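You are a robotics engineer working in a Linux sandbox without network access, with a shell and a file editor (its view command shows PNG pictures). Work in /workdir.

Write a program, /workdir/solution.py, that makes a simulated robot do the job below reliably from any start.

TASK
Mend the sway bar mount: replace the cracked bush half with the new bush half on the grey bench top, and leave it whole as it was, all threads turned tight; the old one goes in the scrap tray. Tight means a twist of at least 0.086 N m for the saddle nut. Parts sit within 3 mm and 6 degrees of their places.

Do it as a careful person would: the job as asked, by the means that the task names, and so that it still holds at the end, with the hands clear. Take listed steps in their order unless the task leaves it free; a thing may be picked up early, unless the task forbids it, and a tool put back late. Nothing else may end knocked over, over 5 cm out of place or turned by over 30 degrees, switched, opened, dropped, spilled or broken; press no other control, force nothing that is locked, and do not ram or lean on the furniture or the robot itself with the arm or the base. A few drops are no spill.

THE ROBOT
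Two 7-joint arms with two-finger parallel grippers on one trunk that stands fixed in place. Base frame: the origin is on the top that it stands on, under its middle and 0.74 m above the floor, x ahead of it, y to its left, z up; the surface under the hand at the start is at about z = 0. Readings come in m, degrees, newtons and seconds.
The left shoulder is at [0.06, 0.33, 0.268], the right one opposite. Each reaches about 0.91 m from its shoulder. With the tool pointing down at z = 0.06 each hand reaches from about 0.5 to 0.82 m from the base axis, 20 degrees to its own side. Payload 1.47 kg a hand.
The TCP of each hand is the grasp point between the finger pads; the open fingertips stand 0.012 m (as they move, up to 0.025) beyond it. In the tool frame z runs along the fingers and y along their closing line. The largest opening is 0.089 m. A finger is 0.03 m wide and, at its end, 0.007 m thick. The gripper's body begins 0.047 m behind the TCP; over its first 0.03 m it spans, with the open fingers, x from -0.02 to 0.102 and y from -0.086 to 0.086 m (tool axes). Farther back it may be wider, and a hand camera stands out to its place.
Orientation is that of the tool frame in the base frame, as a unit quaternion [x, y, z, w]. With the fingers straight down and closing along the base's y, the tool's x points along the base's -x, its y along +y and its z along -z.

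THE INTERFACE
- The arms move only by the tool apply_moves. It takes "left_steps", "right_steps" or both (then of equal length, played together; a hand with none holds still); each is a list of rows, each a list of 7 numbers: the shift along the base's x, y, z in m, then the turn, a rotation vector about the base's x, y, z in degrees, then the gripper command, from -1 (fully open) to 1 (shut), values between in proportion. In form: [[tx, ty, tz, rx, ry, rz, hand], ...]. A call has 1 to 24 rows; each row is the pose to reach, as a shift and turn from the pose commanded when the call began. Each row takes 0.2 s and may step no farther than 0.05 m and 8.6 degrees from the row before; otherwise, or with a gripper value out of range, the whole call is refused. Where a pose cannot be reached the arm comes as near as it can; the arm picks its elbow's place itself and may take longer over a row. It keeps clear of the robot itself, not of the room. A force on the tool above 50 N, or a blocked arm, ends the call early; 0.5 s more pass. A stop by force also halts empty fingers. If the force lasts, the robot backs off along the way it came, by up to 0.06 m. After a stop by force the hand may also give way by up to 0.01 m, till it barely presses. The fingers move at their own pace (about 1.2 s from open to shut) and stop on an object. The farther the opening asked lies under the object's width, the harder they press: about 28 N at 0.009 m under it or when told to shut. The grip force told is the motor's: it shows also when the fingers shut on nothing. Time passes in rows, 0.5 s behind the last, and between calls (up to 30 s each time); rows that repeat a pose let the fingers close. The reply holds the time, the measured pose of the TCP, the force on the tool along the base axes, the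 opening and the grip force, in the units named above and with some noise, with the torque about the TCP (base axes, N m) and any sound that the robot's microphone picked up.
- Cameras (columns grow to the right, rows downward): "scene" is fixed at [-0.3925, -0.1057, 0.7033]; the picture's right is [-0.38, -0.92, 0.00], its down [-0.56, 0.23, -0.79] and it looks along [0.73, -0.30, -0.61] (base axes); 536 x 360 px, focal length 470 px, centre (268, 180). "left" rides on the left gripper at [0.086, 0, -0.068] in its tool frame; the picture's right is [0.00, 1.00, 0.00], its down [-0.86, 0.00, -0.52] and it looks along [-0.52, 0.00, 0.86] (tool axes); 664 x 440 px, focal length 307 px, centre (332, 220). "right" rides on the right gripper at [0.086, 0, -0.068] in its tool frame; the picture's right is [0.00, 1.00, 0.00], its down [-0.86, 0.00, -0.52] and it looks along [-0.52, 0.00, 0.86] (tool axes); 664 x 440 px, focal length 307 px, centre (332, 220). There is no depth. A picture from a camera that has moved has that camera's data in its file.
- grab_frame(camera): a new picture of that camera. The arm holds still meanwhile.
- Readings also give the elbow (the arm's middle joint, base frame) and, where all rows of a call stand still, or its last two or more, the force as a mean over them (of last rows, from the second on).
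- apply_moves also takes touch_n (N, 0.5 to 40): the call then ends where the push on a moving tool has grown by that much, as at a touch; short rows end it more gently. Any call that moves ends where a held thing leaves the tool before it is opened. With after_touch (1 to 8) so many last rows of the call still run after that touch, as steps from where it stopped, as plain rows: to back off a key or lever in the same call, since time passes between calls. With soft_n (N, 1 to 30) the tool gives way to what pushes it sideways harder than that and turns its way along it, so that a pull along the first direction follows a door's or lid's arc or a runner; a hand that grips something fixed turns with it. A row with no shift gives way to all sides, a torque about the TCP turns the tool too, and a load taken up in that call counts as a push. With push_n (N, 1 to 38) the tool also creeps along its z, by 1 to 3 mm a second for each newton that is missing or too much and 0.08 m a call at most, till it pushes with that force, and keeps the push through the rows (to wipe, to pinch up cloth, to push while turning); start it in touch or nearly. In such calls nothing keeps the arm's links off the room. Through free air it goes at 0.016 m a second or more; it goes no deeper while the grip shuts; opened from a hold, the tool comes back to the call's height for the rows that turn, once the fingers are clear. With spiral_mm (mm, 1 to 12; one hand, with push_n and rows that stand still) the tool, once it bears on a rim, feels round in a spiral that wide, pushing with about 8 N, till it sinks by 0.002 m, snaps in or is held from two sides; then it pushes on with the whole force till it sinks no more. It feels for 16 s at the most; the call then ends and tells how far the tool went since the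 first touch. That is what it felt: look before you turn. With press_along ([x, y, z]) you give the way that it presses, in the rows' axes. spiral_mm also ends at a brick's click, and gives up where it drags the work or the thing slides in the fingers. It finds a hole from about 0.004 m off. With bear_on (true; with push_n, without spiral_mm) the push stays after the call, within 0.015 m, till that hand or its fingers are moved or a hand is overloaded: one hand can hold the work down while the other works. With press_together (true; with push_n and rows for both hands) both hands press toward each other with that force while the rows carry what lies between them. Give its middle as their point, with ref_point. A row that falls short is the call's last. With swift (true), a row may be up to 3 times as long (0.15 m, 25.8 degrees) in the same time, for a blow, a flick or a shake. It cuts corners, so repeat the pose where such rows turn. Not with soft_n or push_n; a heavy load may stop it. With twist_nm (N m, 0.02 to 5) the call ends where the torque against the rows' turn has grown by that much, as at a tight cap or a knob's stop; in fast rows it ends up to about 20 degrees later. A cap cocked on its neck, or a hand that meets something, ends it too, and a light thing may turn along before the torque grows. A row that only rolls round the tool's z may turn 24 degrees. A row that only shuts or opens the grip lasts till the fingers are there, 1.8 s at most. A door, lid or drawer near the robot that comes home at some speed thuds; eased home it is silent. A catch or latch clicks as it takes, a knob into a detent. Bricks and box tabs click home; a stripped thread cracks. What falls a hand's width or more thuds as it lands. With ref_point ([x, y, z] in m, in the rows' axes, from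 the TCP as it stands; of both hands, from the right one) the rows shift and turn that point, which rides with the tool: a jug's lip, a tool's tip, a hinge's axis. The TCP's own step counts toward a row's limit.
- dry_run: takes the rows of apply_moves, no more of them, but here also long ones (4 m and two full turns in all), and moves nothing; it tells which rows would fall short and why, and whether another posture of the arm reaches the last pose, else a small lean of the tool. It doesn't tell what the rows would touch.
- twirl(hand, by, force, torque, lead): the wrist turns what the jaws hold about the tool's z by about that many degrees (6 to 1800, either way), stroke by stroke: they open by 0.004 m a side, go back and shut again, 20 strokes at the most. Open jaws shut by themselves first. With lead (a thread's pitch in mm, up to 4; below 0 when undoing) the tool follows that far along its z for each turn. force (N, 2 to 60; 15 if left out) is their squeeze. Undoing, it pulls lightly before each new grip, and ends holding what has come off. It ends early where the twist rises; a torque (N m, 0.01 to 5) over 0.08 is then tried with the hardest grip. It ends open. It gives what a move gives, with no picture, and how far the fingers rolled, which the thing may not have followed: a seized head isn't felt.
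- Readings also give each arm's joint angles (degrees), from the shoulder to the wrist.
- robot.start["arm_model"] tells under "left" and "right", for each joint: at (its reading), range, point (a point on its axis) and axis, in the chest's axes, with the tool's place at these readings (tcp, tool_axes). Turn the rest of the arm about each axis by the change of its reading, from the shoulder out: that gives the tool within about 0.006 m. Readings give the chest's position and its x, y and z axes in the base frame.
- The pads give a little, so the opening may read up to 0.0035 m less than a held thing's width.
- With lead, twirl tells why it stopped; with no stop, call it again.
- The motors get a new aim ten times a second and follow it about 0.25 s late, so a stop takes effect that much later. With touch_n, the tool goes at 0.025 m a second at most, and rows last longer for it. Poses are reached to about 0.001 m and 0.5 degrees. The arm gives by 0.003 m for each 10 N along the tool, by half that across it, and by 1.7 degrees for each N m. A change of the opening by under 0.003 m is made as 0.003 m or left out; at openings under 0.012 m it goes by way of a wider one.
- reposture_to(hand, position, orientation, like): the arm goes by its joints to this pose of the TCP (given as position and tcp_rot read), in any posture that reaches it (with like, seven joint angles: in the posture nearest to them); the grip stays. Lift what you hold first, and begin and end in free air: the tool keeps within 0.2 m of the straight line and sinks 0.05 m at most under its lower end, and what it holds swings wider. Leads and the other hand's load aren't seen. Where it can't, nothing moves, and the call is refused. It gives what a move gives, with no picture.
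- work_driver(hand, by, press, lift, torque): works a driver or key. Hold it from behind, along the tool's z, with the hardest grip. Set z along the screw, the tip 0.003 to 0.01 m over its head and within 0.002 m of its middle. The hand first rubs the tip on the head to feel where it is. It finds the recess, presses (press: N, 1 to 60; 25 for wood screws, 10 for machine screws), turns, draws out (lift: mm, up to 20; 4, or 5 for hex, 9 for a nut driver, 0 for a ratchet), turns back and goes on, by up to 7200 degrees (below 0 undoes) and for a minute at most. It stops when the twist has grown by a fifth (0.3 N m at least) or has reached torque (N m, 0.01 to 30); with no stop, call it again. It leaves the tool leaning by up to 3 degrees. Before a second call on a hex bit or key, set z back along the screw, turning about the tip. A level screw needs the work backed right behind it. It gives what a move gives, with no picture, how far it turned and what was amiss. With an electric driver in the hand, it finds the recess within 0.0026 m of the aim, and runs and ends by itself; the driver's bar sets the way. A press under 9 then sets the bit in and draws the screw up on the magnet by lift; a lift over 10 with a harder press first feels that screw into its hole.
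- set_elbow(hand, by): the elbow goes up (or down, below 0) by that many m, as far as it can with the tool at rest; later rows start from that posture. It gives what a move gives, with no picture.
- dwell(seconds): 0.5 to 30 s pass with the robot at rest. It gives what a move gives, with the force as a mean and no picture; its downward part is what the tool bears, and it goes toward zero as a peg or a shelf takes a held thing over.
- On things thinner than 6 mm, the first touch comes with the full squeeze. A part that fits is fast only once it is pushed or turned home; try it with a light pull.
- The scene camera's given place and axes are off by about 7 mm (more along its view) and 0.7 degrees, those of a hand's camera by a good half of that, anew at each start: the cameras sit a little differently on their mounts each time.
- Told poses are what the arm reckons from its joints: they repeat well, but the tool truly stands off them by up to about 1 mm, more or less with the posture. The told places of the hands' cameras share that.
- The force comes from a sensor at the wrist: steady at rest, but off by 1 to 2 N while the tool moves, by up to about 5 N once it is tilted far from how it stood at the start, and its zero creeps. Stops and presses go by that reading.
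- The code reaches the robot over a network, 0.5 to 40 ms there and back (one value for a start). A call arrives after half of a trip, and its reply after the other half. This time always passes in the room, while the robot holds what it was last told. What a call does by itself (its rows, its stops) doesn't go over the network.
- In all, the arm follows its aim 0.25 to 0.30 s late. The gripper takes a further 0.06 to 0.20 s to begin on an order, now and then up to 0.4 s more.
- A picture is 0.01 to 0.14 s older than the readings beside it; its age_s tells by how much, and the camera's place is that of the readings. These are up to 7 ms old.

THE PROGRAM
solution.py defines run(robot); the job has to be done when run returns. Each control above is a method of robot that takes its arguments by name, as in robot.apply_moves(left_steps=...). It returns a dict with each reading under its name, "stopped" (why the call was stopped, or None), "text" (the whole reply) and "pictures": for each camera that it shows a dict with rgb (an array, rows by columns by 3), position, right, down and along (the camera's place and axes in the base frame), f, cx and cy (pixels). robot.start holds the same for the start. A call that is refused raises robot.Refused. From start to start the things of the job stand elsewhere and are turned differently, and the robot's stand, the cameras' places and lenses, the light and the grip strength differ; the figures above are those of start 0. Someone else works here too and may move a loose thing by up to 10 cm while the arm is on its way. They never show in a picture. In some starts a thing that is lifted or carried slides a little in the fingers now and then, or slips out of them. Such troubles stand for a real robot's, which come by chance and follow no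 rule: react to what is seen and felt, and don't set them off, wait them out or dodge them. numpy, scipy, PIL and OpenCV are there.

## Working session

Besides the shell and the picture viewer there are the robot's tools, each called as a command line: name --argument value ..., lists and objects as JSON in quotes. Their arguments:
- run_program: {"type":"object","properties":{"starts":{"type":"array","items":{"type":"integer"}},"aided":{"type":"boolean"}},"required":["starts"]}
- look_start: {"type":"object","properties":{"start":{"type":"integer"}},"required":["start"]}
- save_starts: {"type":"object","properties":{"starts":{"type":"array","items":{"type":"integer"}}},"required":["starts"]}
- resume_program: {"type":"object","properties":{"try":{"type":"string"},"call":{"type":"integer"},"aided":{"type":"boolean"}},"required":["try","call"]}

Start 0 reads:
clock: 0.0
left_position: [0.3866, -0.0619, 0.3332]
left_tcp_rot: [0.0, 1.0, 0.0, 0.0]
left_force: [0.0, -0.2, -0.1]
left_wrist_torque: [0.02, 0.01, 0.0]
left_opening: 0.0888
left_finger_force: 0.2
left_joint angles: [43.9, 6.3, 6.7, 92.2, -0.7, 81.6, -129.3]
left_elbow: [0.1161, 0.267, 0.554]
right_position: [0.3718, -0.5223, 0.3136]
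right_tcp_rot: [0.001, 1.0, 0.0, 0.0]
right_force: [-0.1, 0.1, -0.1]
right_wrist_torque: [-0.02, -0.01, 0.0]
right_opening: 0.0888
right_finger_force: 0.0
right_joint angles: [-59.1, -24.1, 22.4, 124.3, 9.1, 78.2, 139.8]
right_elbow: [0.039, -0.255, 0.5551]
chest position: [-0.0001, -0.0001, 0.268]
chest axes: [[1.0, -0.0002, 0.0], [0.0002, 1.0, 0.0], [0.0, 0.0, 1.0]]
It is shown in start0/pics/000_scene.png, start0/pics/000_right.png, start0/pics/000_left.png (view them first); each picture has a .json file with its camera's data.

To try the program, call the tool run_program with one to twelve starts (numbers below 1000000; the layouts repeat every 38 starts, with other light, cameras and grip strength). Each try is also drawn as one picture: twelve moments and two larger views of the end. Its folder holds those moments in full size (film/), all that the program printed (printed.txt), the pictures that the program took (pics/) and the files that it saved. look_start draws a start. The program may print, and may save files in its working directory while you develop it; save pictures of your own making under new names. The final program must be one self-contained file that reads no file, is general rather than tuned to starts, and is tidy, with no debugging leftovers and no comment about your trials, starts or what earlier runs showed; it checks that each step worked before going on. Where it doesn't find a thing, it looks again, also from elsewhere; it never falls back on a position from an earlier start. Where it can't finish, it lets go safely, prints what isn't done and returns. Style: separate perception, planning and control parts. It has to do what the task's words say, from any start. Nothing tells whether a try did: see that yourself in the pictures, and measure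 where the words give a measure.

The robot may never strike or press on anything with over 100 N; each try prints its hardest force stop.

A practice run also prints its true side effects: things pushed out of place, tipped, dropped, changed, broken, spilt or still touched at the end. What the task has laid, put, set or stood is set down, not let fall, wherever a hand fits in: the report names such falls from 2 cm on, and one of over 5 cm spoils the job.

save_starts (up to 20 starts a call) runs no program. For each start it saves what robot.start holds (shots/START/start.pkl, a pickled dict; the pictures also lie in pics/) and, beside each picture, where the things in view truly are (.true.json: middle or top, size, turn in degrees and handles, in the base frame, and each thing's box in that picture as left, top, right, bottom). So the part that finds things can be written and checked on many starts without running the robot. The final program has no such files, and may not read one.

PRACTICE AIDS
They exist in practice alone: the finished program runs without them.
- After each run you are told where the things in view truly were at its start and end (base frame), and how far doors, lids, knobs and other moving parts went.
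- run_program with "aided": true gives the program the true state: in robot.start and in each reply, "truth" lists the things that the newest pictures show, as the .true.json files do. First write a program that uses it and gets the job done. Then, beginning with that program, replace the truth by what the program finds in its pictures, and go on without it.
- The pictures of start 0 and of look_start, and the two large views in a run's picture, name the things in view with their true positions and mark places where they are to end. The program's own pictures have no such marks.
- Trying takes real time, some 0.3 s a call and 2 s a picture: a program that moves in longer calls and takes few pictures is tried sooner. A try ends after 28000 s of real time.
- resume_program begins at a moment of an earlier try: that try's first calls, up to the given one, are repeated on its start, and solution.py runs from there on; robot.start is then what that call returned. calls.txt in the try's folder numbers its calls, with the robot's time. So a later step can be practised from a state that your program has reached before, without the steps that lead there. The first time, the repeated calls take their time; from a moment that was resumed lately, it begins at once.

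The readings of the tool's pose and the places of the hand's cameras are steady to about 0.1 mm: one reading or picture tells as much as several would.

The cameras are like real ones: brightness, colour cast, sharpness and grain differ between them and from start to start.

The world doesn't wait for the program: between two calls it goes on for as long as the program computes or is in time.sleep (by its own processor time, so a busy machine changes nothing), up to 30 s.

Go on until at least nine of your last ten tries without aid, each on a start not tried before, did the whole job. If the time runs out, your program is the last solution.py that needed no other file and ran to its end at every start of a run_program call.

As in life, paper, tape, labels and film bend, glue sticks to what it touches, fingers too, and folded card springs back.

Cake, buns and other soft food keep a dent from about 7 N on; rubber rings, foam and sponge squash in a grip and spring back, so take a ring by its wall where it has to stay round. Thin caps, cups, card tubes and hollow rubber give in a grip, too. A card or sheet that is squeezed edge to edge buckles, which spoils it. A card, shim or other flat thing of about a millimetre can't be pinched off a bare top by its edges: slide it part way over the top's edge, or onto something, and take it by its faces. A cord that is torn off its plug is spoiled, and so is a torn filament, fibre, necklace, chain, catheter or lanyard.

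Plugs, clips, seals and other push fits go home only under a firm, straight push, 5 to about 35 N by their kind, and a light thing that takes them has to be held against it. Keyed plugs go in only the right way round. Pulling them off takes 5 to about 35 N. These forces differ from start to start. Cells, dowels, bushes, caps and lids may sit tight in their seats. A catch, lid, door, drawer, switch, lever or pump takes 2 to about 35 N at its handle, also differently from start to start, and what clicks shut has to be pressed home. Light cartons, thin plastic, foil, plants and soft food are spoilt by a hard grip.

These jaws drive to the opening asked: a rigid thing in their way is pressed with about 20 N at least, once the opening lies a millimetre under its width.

```bash
cd /workdir; ls -laR . | head -50; cat start0/pics/*.json; nproc; free -g; python3 -V
```

```text
.:
total 16
drwxr-xr-x  4 agent agent 4096 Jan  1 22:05 .
drwxr-xr-x 22 root  root  4096 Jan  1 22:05 ..
drwxr-xr-x  2 agent agent 4096 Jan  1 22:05 pics
drwxr-xr-x  3 agent agent 4096 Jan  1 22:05 start0

./pics:
total 8
drwxr-xr-x 2 agent agent 4096 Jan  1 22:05 .
drwxr-xr-x 4 agent agent 4096 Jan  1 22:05 ..

./start0:
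total 12
drwxr-xr-x 3 agent agent 4096 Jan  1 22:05 .
drwxr-xr-x 4 agent agent 4096 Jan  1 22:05 ..
drwxr-xr-x 2 agent agent 4096 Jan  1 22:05 pics

./start0/pics:
total 1052
drwxr-xr-x 2 agent agent   4096 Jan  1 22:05 .
drwxr-xr-x 3 agent agent   4096 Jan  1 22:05 ..
-rw-r--r-- 1 agent agent    190 Jan  1  1970 000_left.json
-rw-r--r-- 1 agent agent 400107 Jan  1  1970 000_left.png
-rw-r--r-- 1 agent agent    197 Jan  1  1970 000_right.json
-rw-r--r-- 1 agent agent 389051 Jan  1  1970 000_right.png
-rw-r--r-- 1 agent agent    198 Jan  1  1970 000_scene.json
-rw-r--r-- 1 agent agent 264026 Jan  1  1970 000_scene.png
{"position": [0.2993, -0.0611, 0.4011], "right": [0.0, 1.0, 0.0009], "down": [0.856, -0.0005, 0.5171], "along": [0.5171, 0.0007, -0.856], "f": 306.6, "cx": 332.0, "cy": 220.0, "age_s": 0.02}{"position": [0.2859, -0.5224, 0.3821], "right": [0.0015, 1.0, 0.0001], "down": [0.8562, -0.0013, 0.5165], "along": [0.5165, -0.0007, -0.8562], "f": 306.6, "cx": 332.0, "cy": 220.0, "age_s": 0.048}{"position": [-0.3925, -0.1057, 0.7033], "right": [-0.3818, -0.9242, 0.0], "down": [-0.565, 0.2334, -0.7914], "along": [0.7314, -0.3022, -0.6113], "f": 469.5, "cx": 268.0, "cy": 180.0, "age_s": 0.1}2
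               total        used        free      shared  buff/cache   available
Mem:               3           0           3           0           0           3
Swap:              0           0           0
Python 3.13.15
```

View /workdir/start0/pics/000_scene.png

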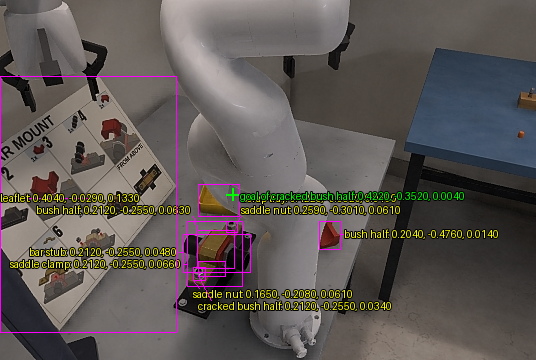

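View /workdir/start0/pics/000_right.png

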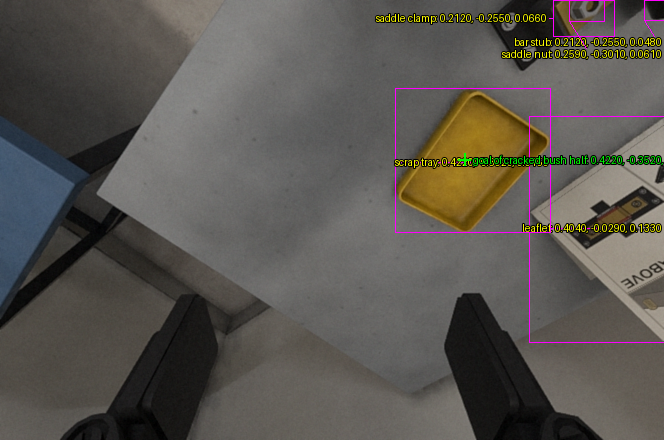

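View /workdir/start0/pics/000_left.png

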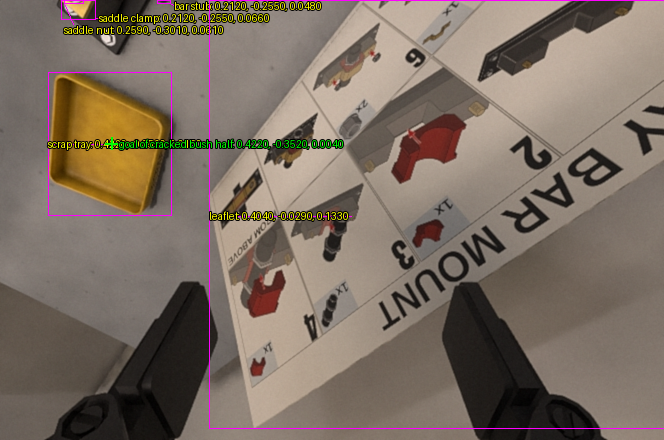

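save_starts --starts '[0,1,2,3,4,5,6,7,8,9,10,11,12,13,14,15,16,17,18,19]'

```text
shots/0: start.pkl, pics/000_scene.true.json, pics/000_right.true.json, pics/000_left.true.json
shots/1: start.pkl, pics/000_scene.true.json, pics/000_right.true.json, pics/000_left.true.json
shots/2: start.pkl, pics/000_scene.true.json, pics/000_right.true.json, pics/000_left.true.json
shots/3: start.pkl, pics/000_scene.true.json, pics/000_right.true.json, pics/000_left.true.json
shots/4: start.pkl, pics/000_scene.true.json, pics/000_right.true.json, pics/000_left.true.json
shots/5: start.pkl, pics/000_scene.true.json, pics/000_right.true.json, pics/000_left.true.json
shots/6: start.pkl, pics/000_scene.true.json, pics/000_right.true.json, pics/000_left.true.json
shots/7: start.pkl, pics/000_scene.true.json, pics/000_right.true.json, pics/000_left.true.json
shots/8: start.pkl, pics/000_scene.true.json, pics/000_right.true.json, pics/000_left.true.json
shots/9: start.pkl, pics/000_scene.true.json, pics/000_right.true.json, pics/000_left.true.json
shots/10: start.pkl, pics/000_scene.true.json, pics/000_right.true.json, pics/000_left.true.json
shots/11: start.pkl, pics/000_scene.true.json, pics/000_right.true.json, pics/000_left.true.json
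shots/12: start.pkl, pics/000_scene.true.json, pics/000_right.true.json, pics/000_left.true.json
shots/13: start.pkl, pics/000_scene.true.json, pics/000_right.true.json, pics/000_left.true.json
shots/14: start.pkl, pics/000_scene.true.json, pics/000_right.true.json, pics/000_left.true.json
shots/15: start.pkl, pics/000_scene.true.json, pics/000_right.true.json, pics/000_left.true.json
shots/16: start.pkl, pics/000_scene.true.json, pics/000_right.true.json, pics/000_left.true.json
shots/17: start.pkl, pics/000_scene.true.json, pics/000_right.true.json, pics/000_left.true.json
shots/18: start.pkl, pics/000_scene.true.json, pics/000_right.true.json, pics/000_left.true.json
shots/19: start.pkl, pics/000_scene.true.json, pics/000_right.true.json, pics/000_left.true.json
```

look_start --start 1

```text
clock: 0.0
left_position: [0.3875, -0.0523, 0.2997]
left_tcp_rot: [0.001, 1.0, 0.0, 0.0]
left_force: [0.0, -0.1, 0.1]
left_wrist_torque: [0.01, -0.01, 0.0]
left_opening: 0.0887
left_finger_force: 0.0
left_joint angles: [42.4, 4.8, 7.4, 99.5, -0.6, 75.8, -130.2]
left_elbow: [0.112, 0.274, 0.5558]
right_position: [0.3729, -0.5215, 0.2969]
right_tcp_rot: [0.001, 1.0, 0.001, 0.0]
right_force: [-0.1, 0.2, 0.1]
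right_wrist_torque: [-0.03, -0.02, 0.0]
right_opening: 0.0887
right_finger_force: 0.1
right_joint angles: [-58.9, -23.9, 22.8, 126.9, 9.4, 75.6, 139.9]
right_elbow: [0.039, -0.256, 0.556]
chest position: [0.0, 0.0001, 0.268]
chest axes: [[1.0, -0.0002, 0.0], [0.0002, 1.0, 0.0], [0.0, 0.0, 1.0]]
pictures: runs/002_start1/pics/000_scene.png, runs/002_start1/pics/000_right.png, runs/002_start1/pics/000_left.png
```

```bash
cd /workdir; ls -R shots/0 runs; for f in shots/0/pics/*.true.json; do echo $f; cat $f; echo; done; python3 -c "
import pickle
d=pickle.load(open('shots/0/start.pkl','rb'))
for k,v in d.items():
    if k=='pictures':
        for c,p in v.items(): print(c,{a:(b if a!='rgb' else b.shape) for a,b in p.items()})
    else: print(k,repr(v))
"
```

```text
runs:
002_start1

runs/002_start1:
pics

runs/002_start1/pics:
000_left.json
000_left.png
000_right.json
000_right.png
000_scene.json
000_scene.png

shots/0:
pics
start.pkl

shots/0/pics:
000_left.json
000_left.png
000_left.true.json
000_right.json
000_right.png
000_right.true.json
000_scene.json
000_scene.png
000_scene.true.json
shots/0/pics/000_left.true.json
{"time_s": 0.0, "things": [{"name": "bush half", "centre": [0.204, -0.476, 0.014], "size": [0.065, 0.044, 0.029], "yaw": 85.0, "tilt": 0, "foot_top_z": [0.0, 0.029]}, {"name": "bar stub", "centre": [0.212, -0.255, 0.048], "size": [0.053, 0.124, 0.046], "yaw": -45.0, "tilt": 3, "foot_top_z": [0.024, 0.073], "box": [157, 0, 170, 3]}, {"name": "bush half", "centre": [0.212, -0.255, 0.063], "size": [0.065, 0.044, 0.029], "yaw": -45.0, "tilt": 180, "foot_top_z": [0.049, 0.078]}, {"name": "saddle clamp", "centre": [0.212, -0.255, 0.066], "size": [0.164, 0.032, 0.034], "yaw": -45.0, "tilt": 0, "foot_top_z": [0.049, 0.083], "box": [61, 0, 95, 19]}, {"name": "saddle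 nut", "centre": [0.165, -0.208, 0.061], "size": [0.021, 0.02, 0.013], "yaw": -45.0, "tilt": 0, "foot_top_z": [0.054, 0.067]}, {"name": "saddle nut", "centre": [0.259, -0.301, 0.061], "size": [0.021, 0.02, 0.013], "yaw": -45.0, "tilt": 0, "foot_top_z": [0.054, 0.067], "box": [64, 0, 83, 3]}, {"name": "cracked bush half", "centre": [0.212, -0.255, 0.034], "size": [0.065, 0.044, 0.029], "yaw": -45.0, "tilt": 0, "foot_top_z": [0.02, 0.049]}, {"name": "tray", "top": [0.422, -0.352, 0.004], "size": [0.144, 0.114], "yaw": 152.0}, {"name": "leaflet", "centre": [0.404, -0.029, 0.133], "size": [0.42, 0.193, 0.265], "yaw": -42.0, "tilt": 0, "foot_top_z": [0.0, 0.265], "box": [209, 0, 664, 428]}, {"name": "scrap tray", "centre": [0.422, -0.352, 0.015], "size": [0.15, 0.12, 0.03], "yaw": 152.0, "tilt": 0, "foot_top_z": [0.0, 0.03], "box": [48, 72, 171, 215]}]}
shots/0/pics/000_right.true.json
{"time_s": 0.0, "things": [{"name": "bush half", "centre": [0.204, -0.476, 0.014], "size": [0.065, 0.044, 0.029], "yaw": 85.0, "tilt": 0, "foot_top_z": [0.0, 0.029]}, {"name": "bar stub", "centre": [0.212, -0.255, 0.048], "size": [0.053, 0.124, 0.046], "yaw": -45.0, "tilt": 3, "foot_top_z": [0.024, 0.073], "box": [644, 0, 664, 20]}, {"name": "bush half", "centre": [0.212, -0.255, 0.063], "size": [0.065, 0.044, 0.029], "yaw": -45.0, "tilt": 180, "foot_top_z": [0.049, 0.078]}, {"name": "saddle clamp", "centre": [0.212, -0.255, 0.066], "size": [0.164, 0.032, 0.034], "yaw": -45.0, "tilt": 0, "foot_top_z": [0.049, 0.083], "box": [553, 0, 614, 36]}, {"name": "saddle nut", "centre": [0.165, -0.208, 0.061], "size": [0.021, 0.02, 0.013], "yaw": -45.0, "tilt": 0, "foot_top_z": [0.054, 0.067]}, {"name": "saddle nut", "centre": [0.259, -0.301, 0.061], "size": [0.021, 0.02, 0.013], "yaw": -45.0, "tilt": 0,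 "foot_top_z": [0.054, 0.067], "box": [569, 0, 604, 21]}, {"name": "cracked bush half", "centre": [0.212, -0.255, 0.034], "size": [0.065, 0.044, 0.029], "yaw": -45.0, "tilt": 0, "foot_top_z": [0.02, 0.049]}, {"name": "tray", "top": [0.422, -0.352, 0.004], "size": [0.144, 0.114], "yaw": 152.0}, {"name": "leaflet", "centre": [0.404, -0.029, 0.133], "size": [0.42, 0.193, 0.265], "yaw": -42.0, "tilt": 0, "foot_top_z": [0.0, 0.265], "box": [529, 116, 664, 342]}, {"name": "scrap tray", "centre": [0.422, -0.352, 0.015], "size": [0.15, 0.12, 0.03], "yaw": 152.0, "tilt": 0, "foot_top_z": [0.0, 0.03], "box": [395, 88, 550, 232]}]}
shots/0/pics/000_scene.true.json
{"time_s": 0.0, "things": [{"name": "bush half", "centre": [0.204, -0.476, 0.014], "size": [0.065, 0.044, 0.029], "yaw": 85.0, "tilt": 0, "foot_top_z": [0.0, 0.029], "box": [319, 221, 340, 249]}, {"name": "bar stub", "centre": [0.212, -0.255, 0.048], "size": [0.053, 0.124, 0.046], "yaw": -45.0, "tilt": 3, "foot_top_z": [0.024, 0.073], "box": [183, 234, 250, 272]}, {"name": "bush half", "centre": [0.212, -0.255, 0.063], "size": [0.065, 0.044, 0.029], "yaw": -45.0, "tilt": 180, "foot_top_z": [0.049, 0.078], "box": [197, 230, 234, 268]}, {"name": "saddle clamp", "centre": [0.212, -0.255, 0.066], "size": [0.164, 0.032, 0.034], "yaw": -45.0, "tilt": 0, "foot_top_z": [0.049, 0.083], "box": [187, 221, 242, 286]}, {"name": "saddle nut", "centre": [0.165, -0.208, 0.061], "size": [0.021, 0.02, 0.013], "yaw": -45.0, "tilt": 0, "foot_top_z": [0.054, 0.067], "box": [193, 267, 205, 280]}, {"name": "saddle nut", "centre": [0.259, -0.301, 0.061], "size": [0.021, 0.02, 0.013], "yaw": -45.0, "tilt": 0, "foot_top_z": [0.054, 0.067], "box": [226, 221, 237, 232]}, {"name": "cracked bush half", "centre": [0.212, -0.255, 0.034], "size": [0.065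, 0.044, 0.029], "yaw": -45.0, "tilt": 0, "foot_top_z": [0.02, 0.049], "box": [198, 261, 225, 276]}, {"name": "tray", "top": [0.422, -0.352, 0.004], "size": [0.144, 0.114], "yaw": 152.0}, {"name": "leaflet", "centre": [0.404, -0.029, 0.133], "size": [0.42, 0.193, 0.265], "yaw": -42.0, "tilt": 0, "foot_top_z": [0.0, 0.265], "box": [0, 76, 176, 332]}, {"name": "scrap tray", "centre": [0.422, -0.352, 0.015], "size": [0.15, 0.12, 0.03], "yaw": 152.0, "tilt": 0, "foot_top_z": [0.0, 0.03], "box": [198, 184, 239, 216]}]}
stopped None
text 'clock: 0.0\nleft_position: [0.3866, -0.0619, 0.3332]\nleft_tcp_rot: [0.0, 1.0, 0.0, 0.0]\nleft_force: [0.0, -0.2, -0.1]\nleft_wrist_torque: [0.02, 0.01, 0.0]\nleft_opening: 0.0888\nleft_finger_force: 0.2\nleft_joint angles: [43.9, 6.3, 6.7, 92.2, -0.7, 81.6, -129.3]\nleft_elbow: [0.1161, 0.267, 0.554]\nright_position: [0.3718, -0.5223, 0.3136]\nright_tcp_rot: [0.001, 1.0, 0.0, 0.0]\nright_force: [-0.1, 0.1, -0.1]\nright_wrist_torque: [-0.02, -0.01, 0.0]\nright_opening: 0.0888\nright_finger_force: 0.0\nright_joint angles: [-59.1, -24.1, 22.4, 124.3, 9.1, 78.2, 139.8]\nright_elbow: [0.039, -0.255, 0.5551]\nchest position: [-0.0001, -0.0001, 0.268]\nchest axes: [[1.0, -0.0002, 0.0], [0.0002, 1.0, 0.0], [0.0, 0.0, 1.0]]'
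clock 0.0
left_position [0.3866, -0.0619, 0.3332]
left_tcp_rot [0.0, 1.0, 0.0, 0.0]
left_force [0.0, -0.2, -0.1]
left_wrist_torque [0.02, 0.01, 0.0]
left_opening 0.0888
left_finger_force 0.2
left_joint angles [43.9, 6.3, 6.7, 92.2, -0.7, 81.6, -129.3]
left_elbow [0.1161, 0.267, 0.554]
right_position [0.3718, -0.5223, 0.3136]
right_tcp_rot [0.001, 1.0, 0.0, 0.0]
right_force [-0.1, 0.1, -0.1]
right_wrist_torque [-0.02, -0.01, 0.0]
right_opening 0.0888
right_finger_force 0.0
right_joint angles [-59.1, -24.1, 22.4, 124.3, 9.1, 78.2, 139.8]
right_elbow [0.039, -0.255, 0.5551]
chest position [-0.0001, -0.0001, 0.268]
chest axes [[1.0, -0.0002, 0.0], [0.0002, 1.0, 0.0], [0.0, 0.0, 1.0]]
scene {'position': array([-0.3925, -0.1057,  0.7033]), 'right': array([-0.3818, -0.9242,  0.    ]), 'down': array([-0.565 ,  0.2334, -0.7914]), 'along': array([ 0.7314, -0.3022, -0.6113]), 'f': 469.5, 'cx': 268.0, 'cy': 180.0, 'age_s': 0.1, 'rgb': (360, 536, 3)}
right {'position': array([ 0.2859, -0.5224,  0.3821]), 'right': array([1.5e-03, 1.0e+00, 1.0e-04]), 'down': array([ 0.8562, -0.0013,  0.5165]), 'along': array([ 5.165e-01, -7.000e-04, -8.562e-01]), 'f': 306.6, 'cx': 332.0, 'cy': 220.0, 'age_s': 0.048, 'rgb': (440, 664, 3)}
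left {'position': array([ 0.2993, -0.0611,  0.4011]), 'right': array([0.e+00, 1.e+00, 9.e-04]), 'down': array([ 8.560e-01, -5.000e-04,  5.171e-01]), 'along': array([ 5.171e-01,  7.000e-04, -8.560e-01]), 'f': 306.6, 'cx': 332.0, 'cy': 220.0, 'age_s': 0.02, 'rgb': (440, 664, 3)}
arm_model {'left': {'at': [43.92, 6.26, 6.73, 92.21, -0.73, 81.57, -129.27], 'range': [[-175.0, 175.0], [-116.0, 118.0], [-175.0, 175.0], [-3.0, 181.0], [-175.0, 175.0], [-95.0, 178.0], [-175.0, 175.0]], 'point': [[0.06, 0.33, 0.0], [0.06, 0.33, 0.0], [0.083, 0.3078, 0.2913], [0.1161, 0.2675, 0.2856], [0.3385, -0.0029, 0.3121], [0.3385, -0.0029, 0.3121], [0.3866, -0.0618, 0.2151]], 'axis': [[0.0, 0.0, -1.0], [0.6937, 0.7202, 0.0], [-0.0785, 0.0756, -0.994], [0.7728, 0.6345, -0.0128], [-0.6263, 0.7657, 0.1465], [0.774, 0.6331, -0.0002], [0.0001, 0.0002, 1.0]], 'slides': [False, False, False, False, False, False, False], 'tcp': [0.3866, -0.0618, 0.0653], 'tool_axes': [[-1.0, -0.0002, 0.0001], [-0.0002, 1.0, -0.0002], [-0.0001, -0.0002, -1.0]]}, 'right': {'at': [-59.08, -24.06, 22.42, 124.34, 9.08, 78.23, 139.76], 'range': [[-175.0, 175.0], [-116.0, 118.0], [-175.0, 175.0], [-3.0, 181.0], [-175.0, 175.0], [-95.0, 178.0], [-175.0, 175.0]], 'point': [[0.06, -0.33, 0.0], [0.06, -0.33, 0.0], [-0.0014, -0.2275, 0.2676], [0.0386, -0.2552, 0.2874], [0.3141, -0.4729, 0.2925], [0.3141, -0.4729, 0.2925], [0.372, -0.5221, 0.1955]], 'axis': [[0.0, 0.0, 1.0], [0.8578, 0.5139, 0.0], [-0.2095, 0.3497, 0.9131], [0.614, 0.7738, -0.1555], [0.7466, -0.6333, -0.2038], [0.6467, 0.7627, -0.001], [-0.0006, -0.0008, -1.0]], 'slides': [False, False, False, False, False, False, False], 'tcp': [0.3719, -0.5222, 0.0457], 'tool_axes': [[-1.0, 0.001, 0.0006], [0.001, 1.0, -0.0008], [-0.0006, -0.0008, -1.0]]}}
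```

save_starts --starts '[20,21,22,23,24,25,26,27,28,29,30,31,32,33,34,35,36,37]'

```text
shots/20: start.pkl, pics/000_scene.true.json, pics/000_right.true.json, pics/000_left.true.json
shots/21: start.pkl, pics/000_scene.true.json, pics/000_right.true.json, pics/000_left.true.json
shots/22: start.pkl, pics/000_scene.true.json, pics/000_right.true.json, pics/000_left.true.json
shots/23: start.pkl, pics/000_scene.true.json, pics/000_right.true.json, pics/000_left.true.json
shots/24: start.pkl, pics/000_scene.true.json, pics/000_right.true.json, pics/000_left.true.json
shots/25: start.pkl, pics/000_scene.true.json, pics/000_right.true.json, pics/000_left.true.json
shots/26: start.pkl, pics/000_scene.true.json, pics/000_right.true.json, pics/000_left.true.json
shots/27: start.pkl, pics/000_scene.true.json, pics/000_right.true.json, pics/000_left.true.json
shots/28: start.pkl, pics/000_scene.true.json, pics/000_right.true.json, pics/000_left.true.json
shots/29: start.pkl, pics/000_scene.true.json, pics/000_right.true.json, pics/000_left.true.json
shots/30: start.pkl, pics/000_scene.true.json, pics/000_right.true.json, pics/000_left.true.json
shots/31: start.pkl, pics/000_scene.true.json, pics/000_right.true.json, pics/000_left.true.json
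shots/32: start.pkl, pics/000_scene.true.json, pics/000_right.true.json, pics/000_left.true.json
shots/33: start.pkl, pics/000_scene.true.json, pics/000_right.true.json, pics/000_left.true.json
shots/34: start.pkl, pics/000_scene.true.json, pics/000_right.true.json, pics/000_left.true.json
shots/35: start.pkl, pics/000_scene.true.json, pics/000_right.true.json, pics/000_left.true.json
shots/36: start.pkl, pics/000_scene.true.json, pics/000_right.true.json, pics/000_left.true.json
shots/37: start.pkl, pics/000_scene.true.json, pics/000_right.true.json, pics/000_left.true.json
```

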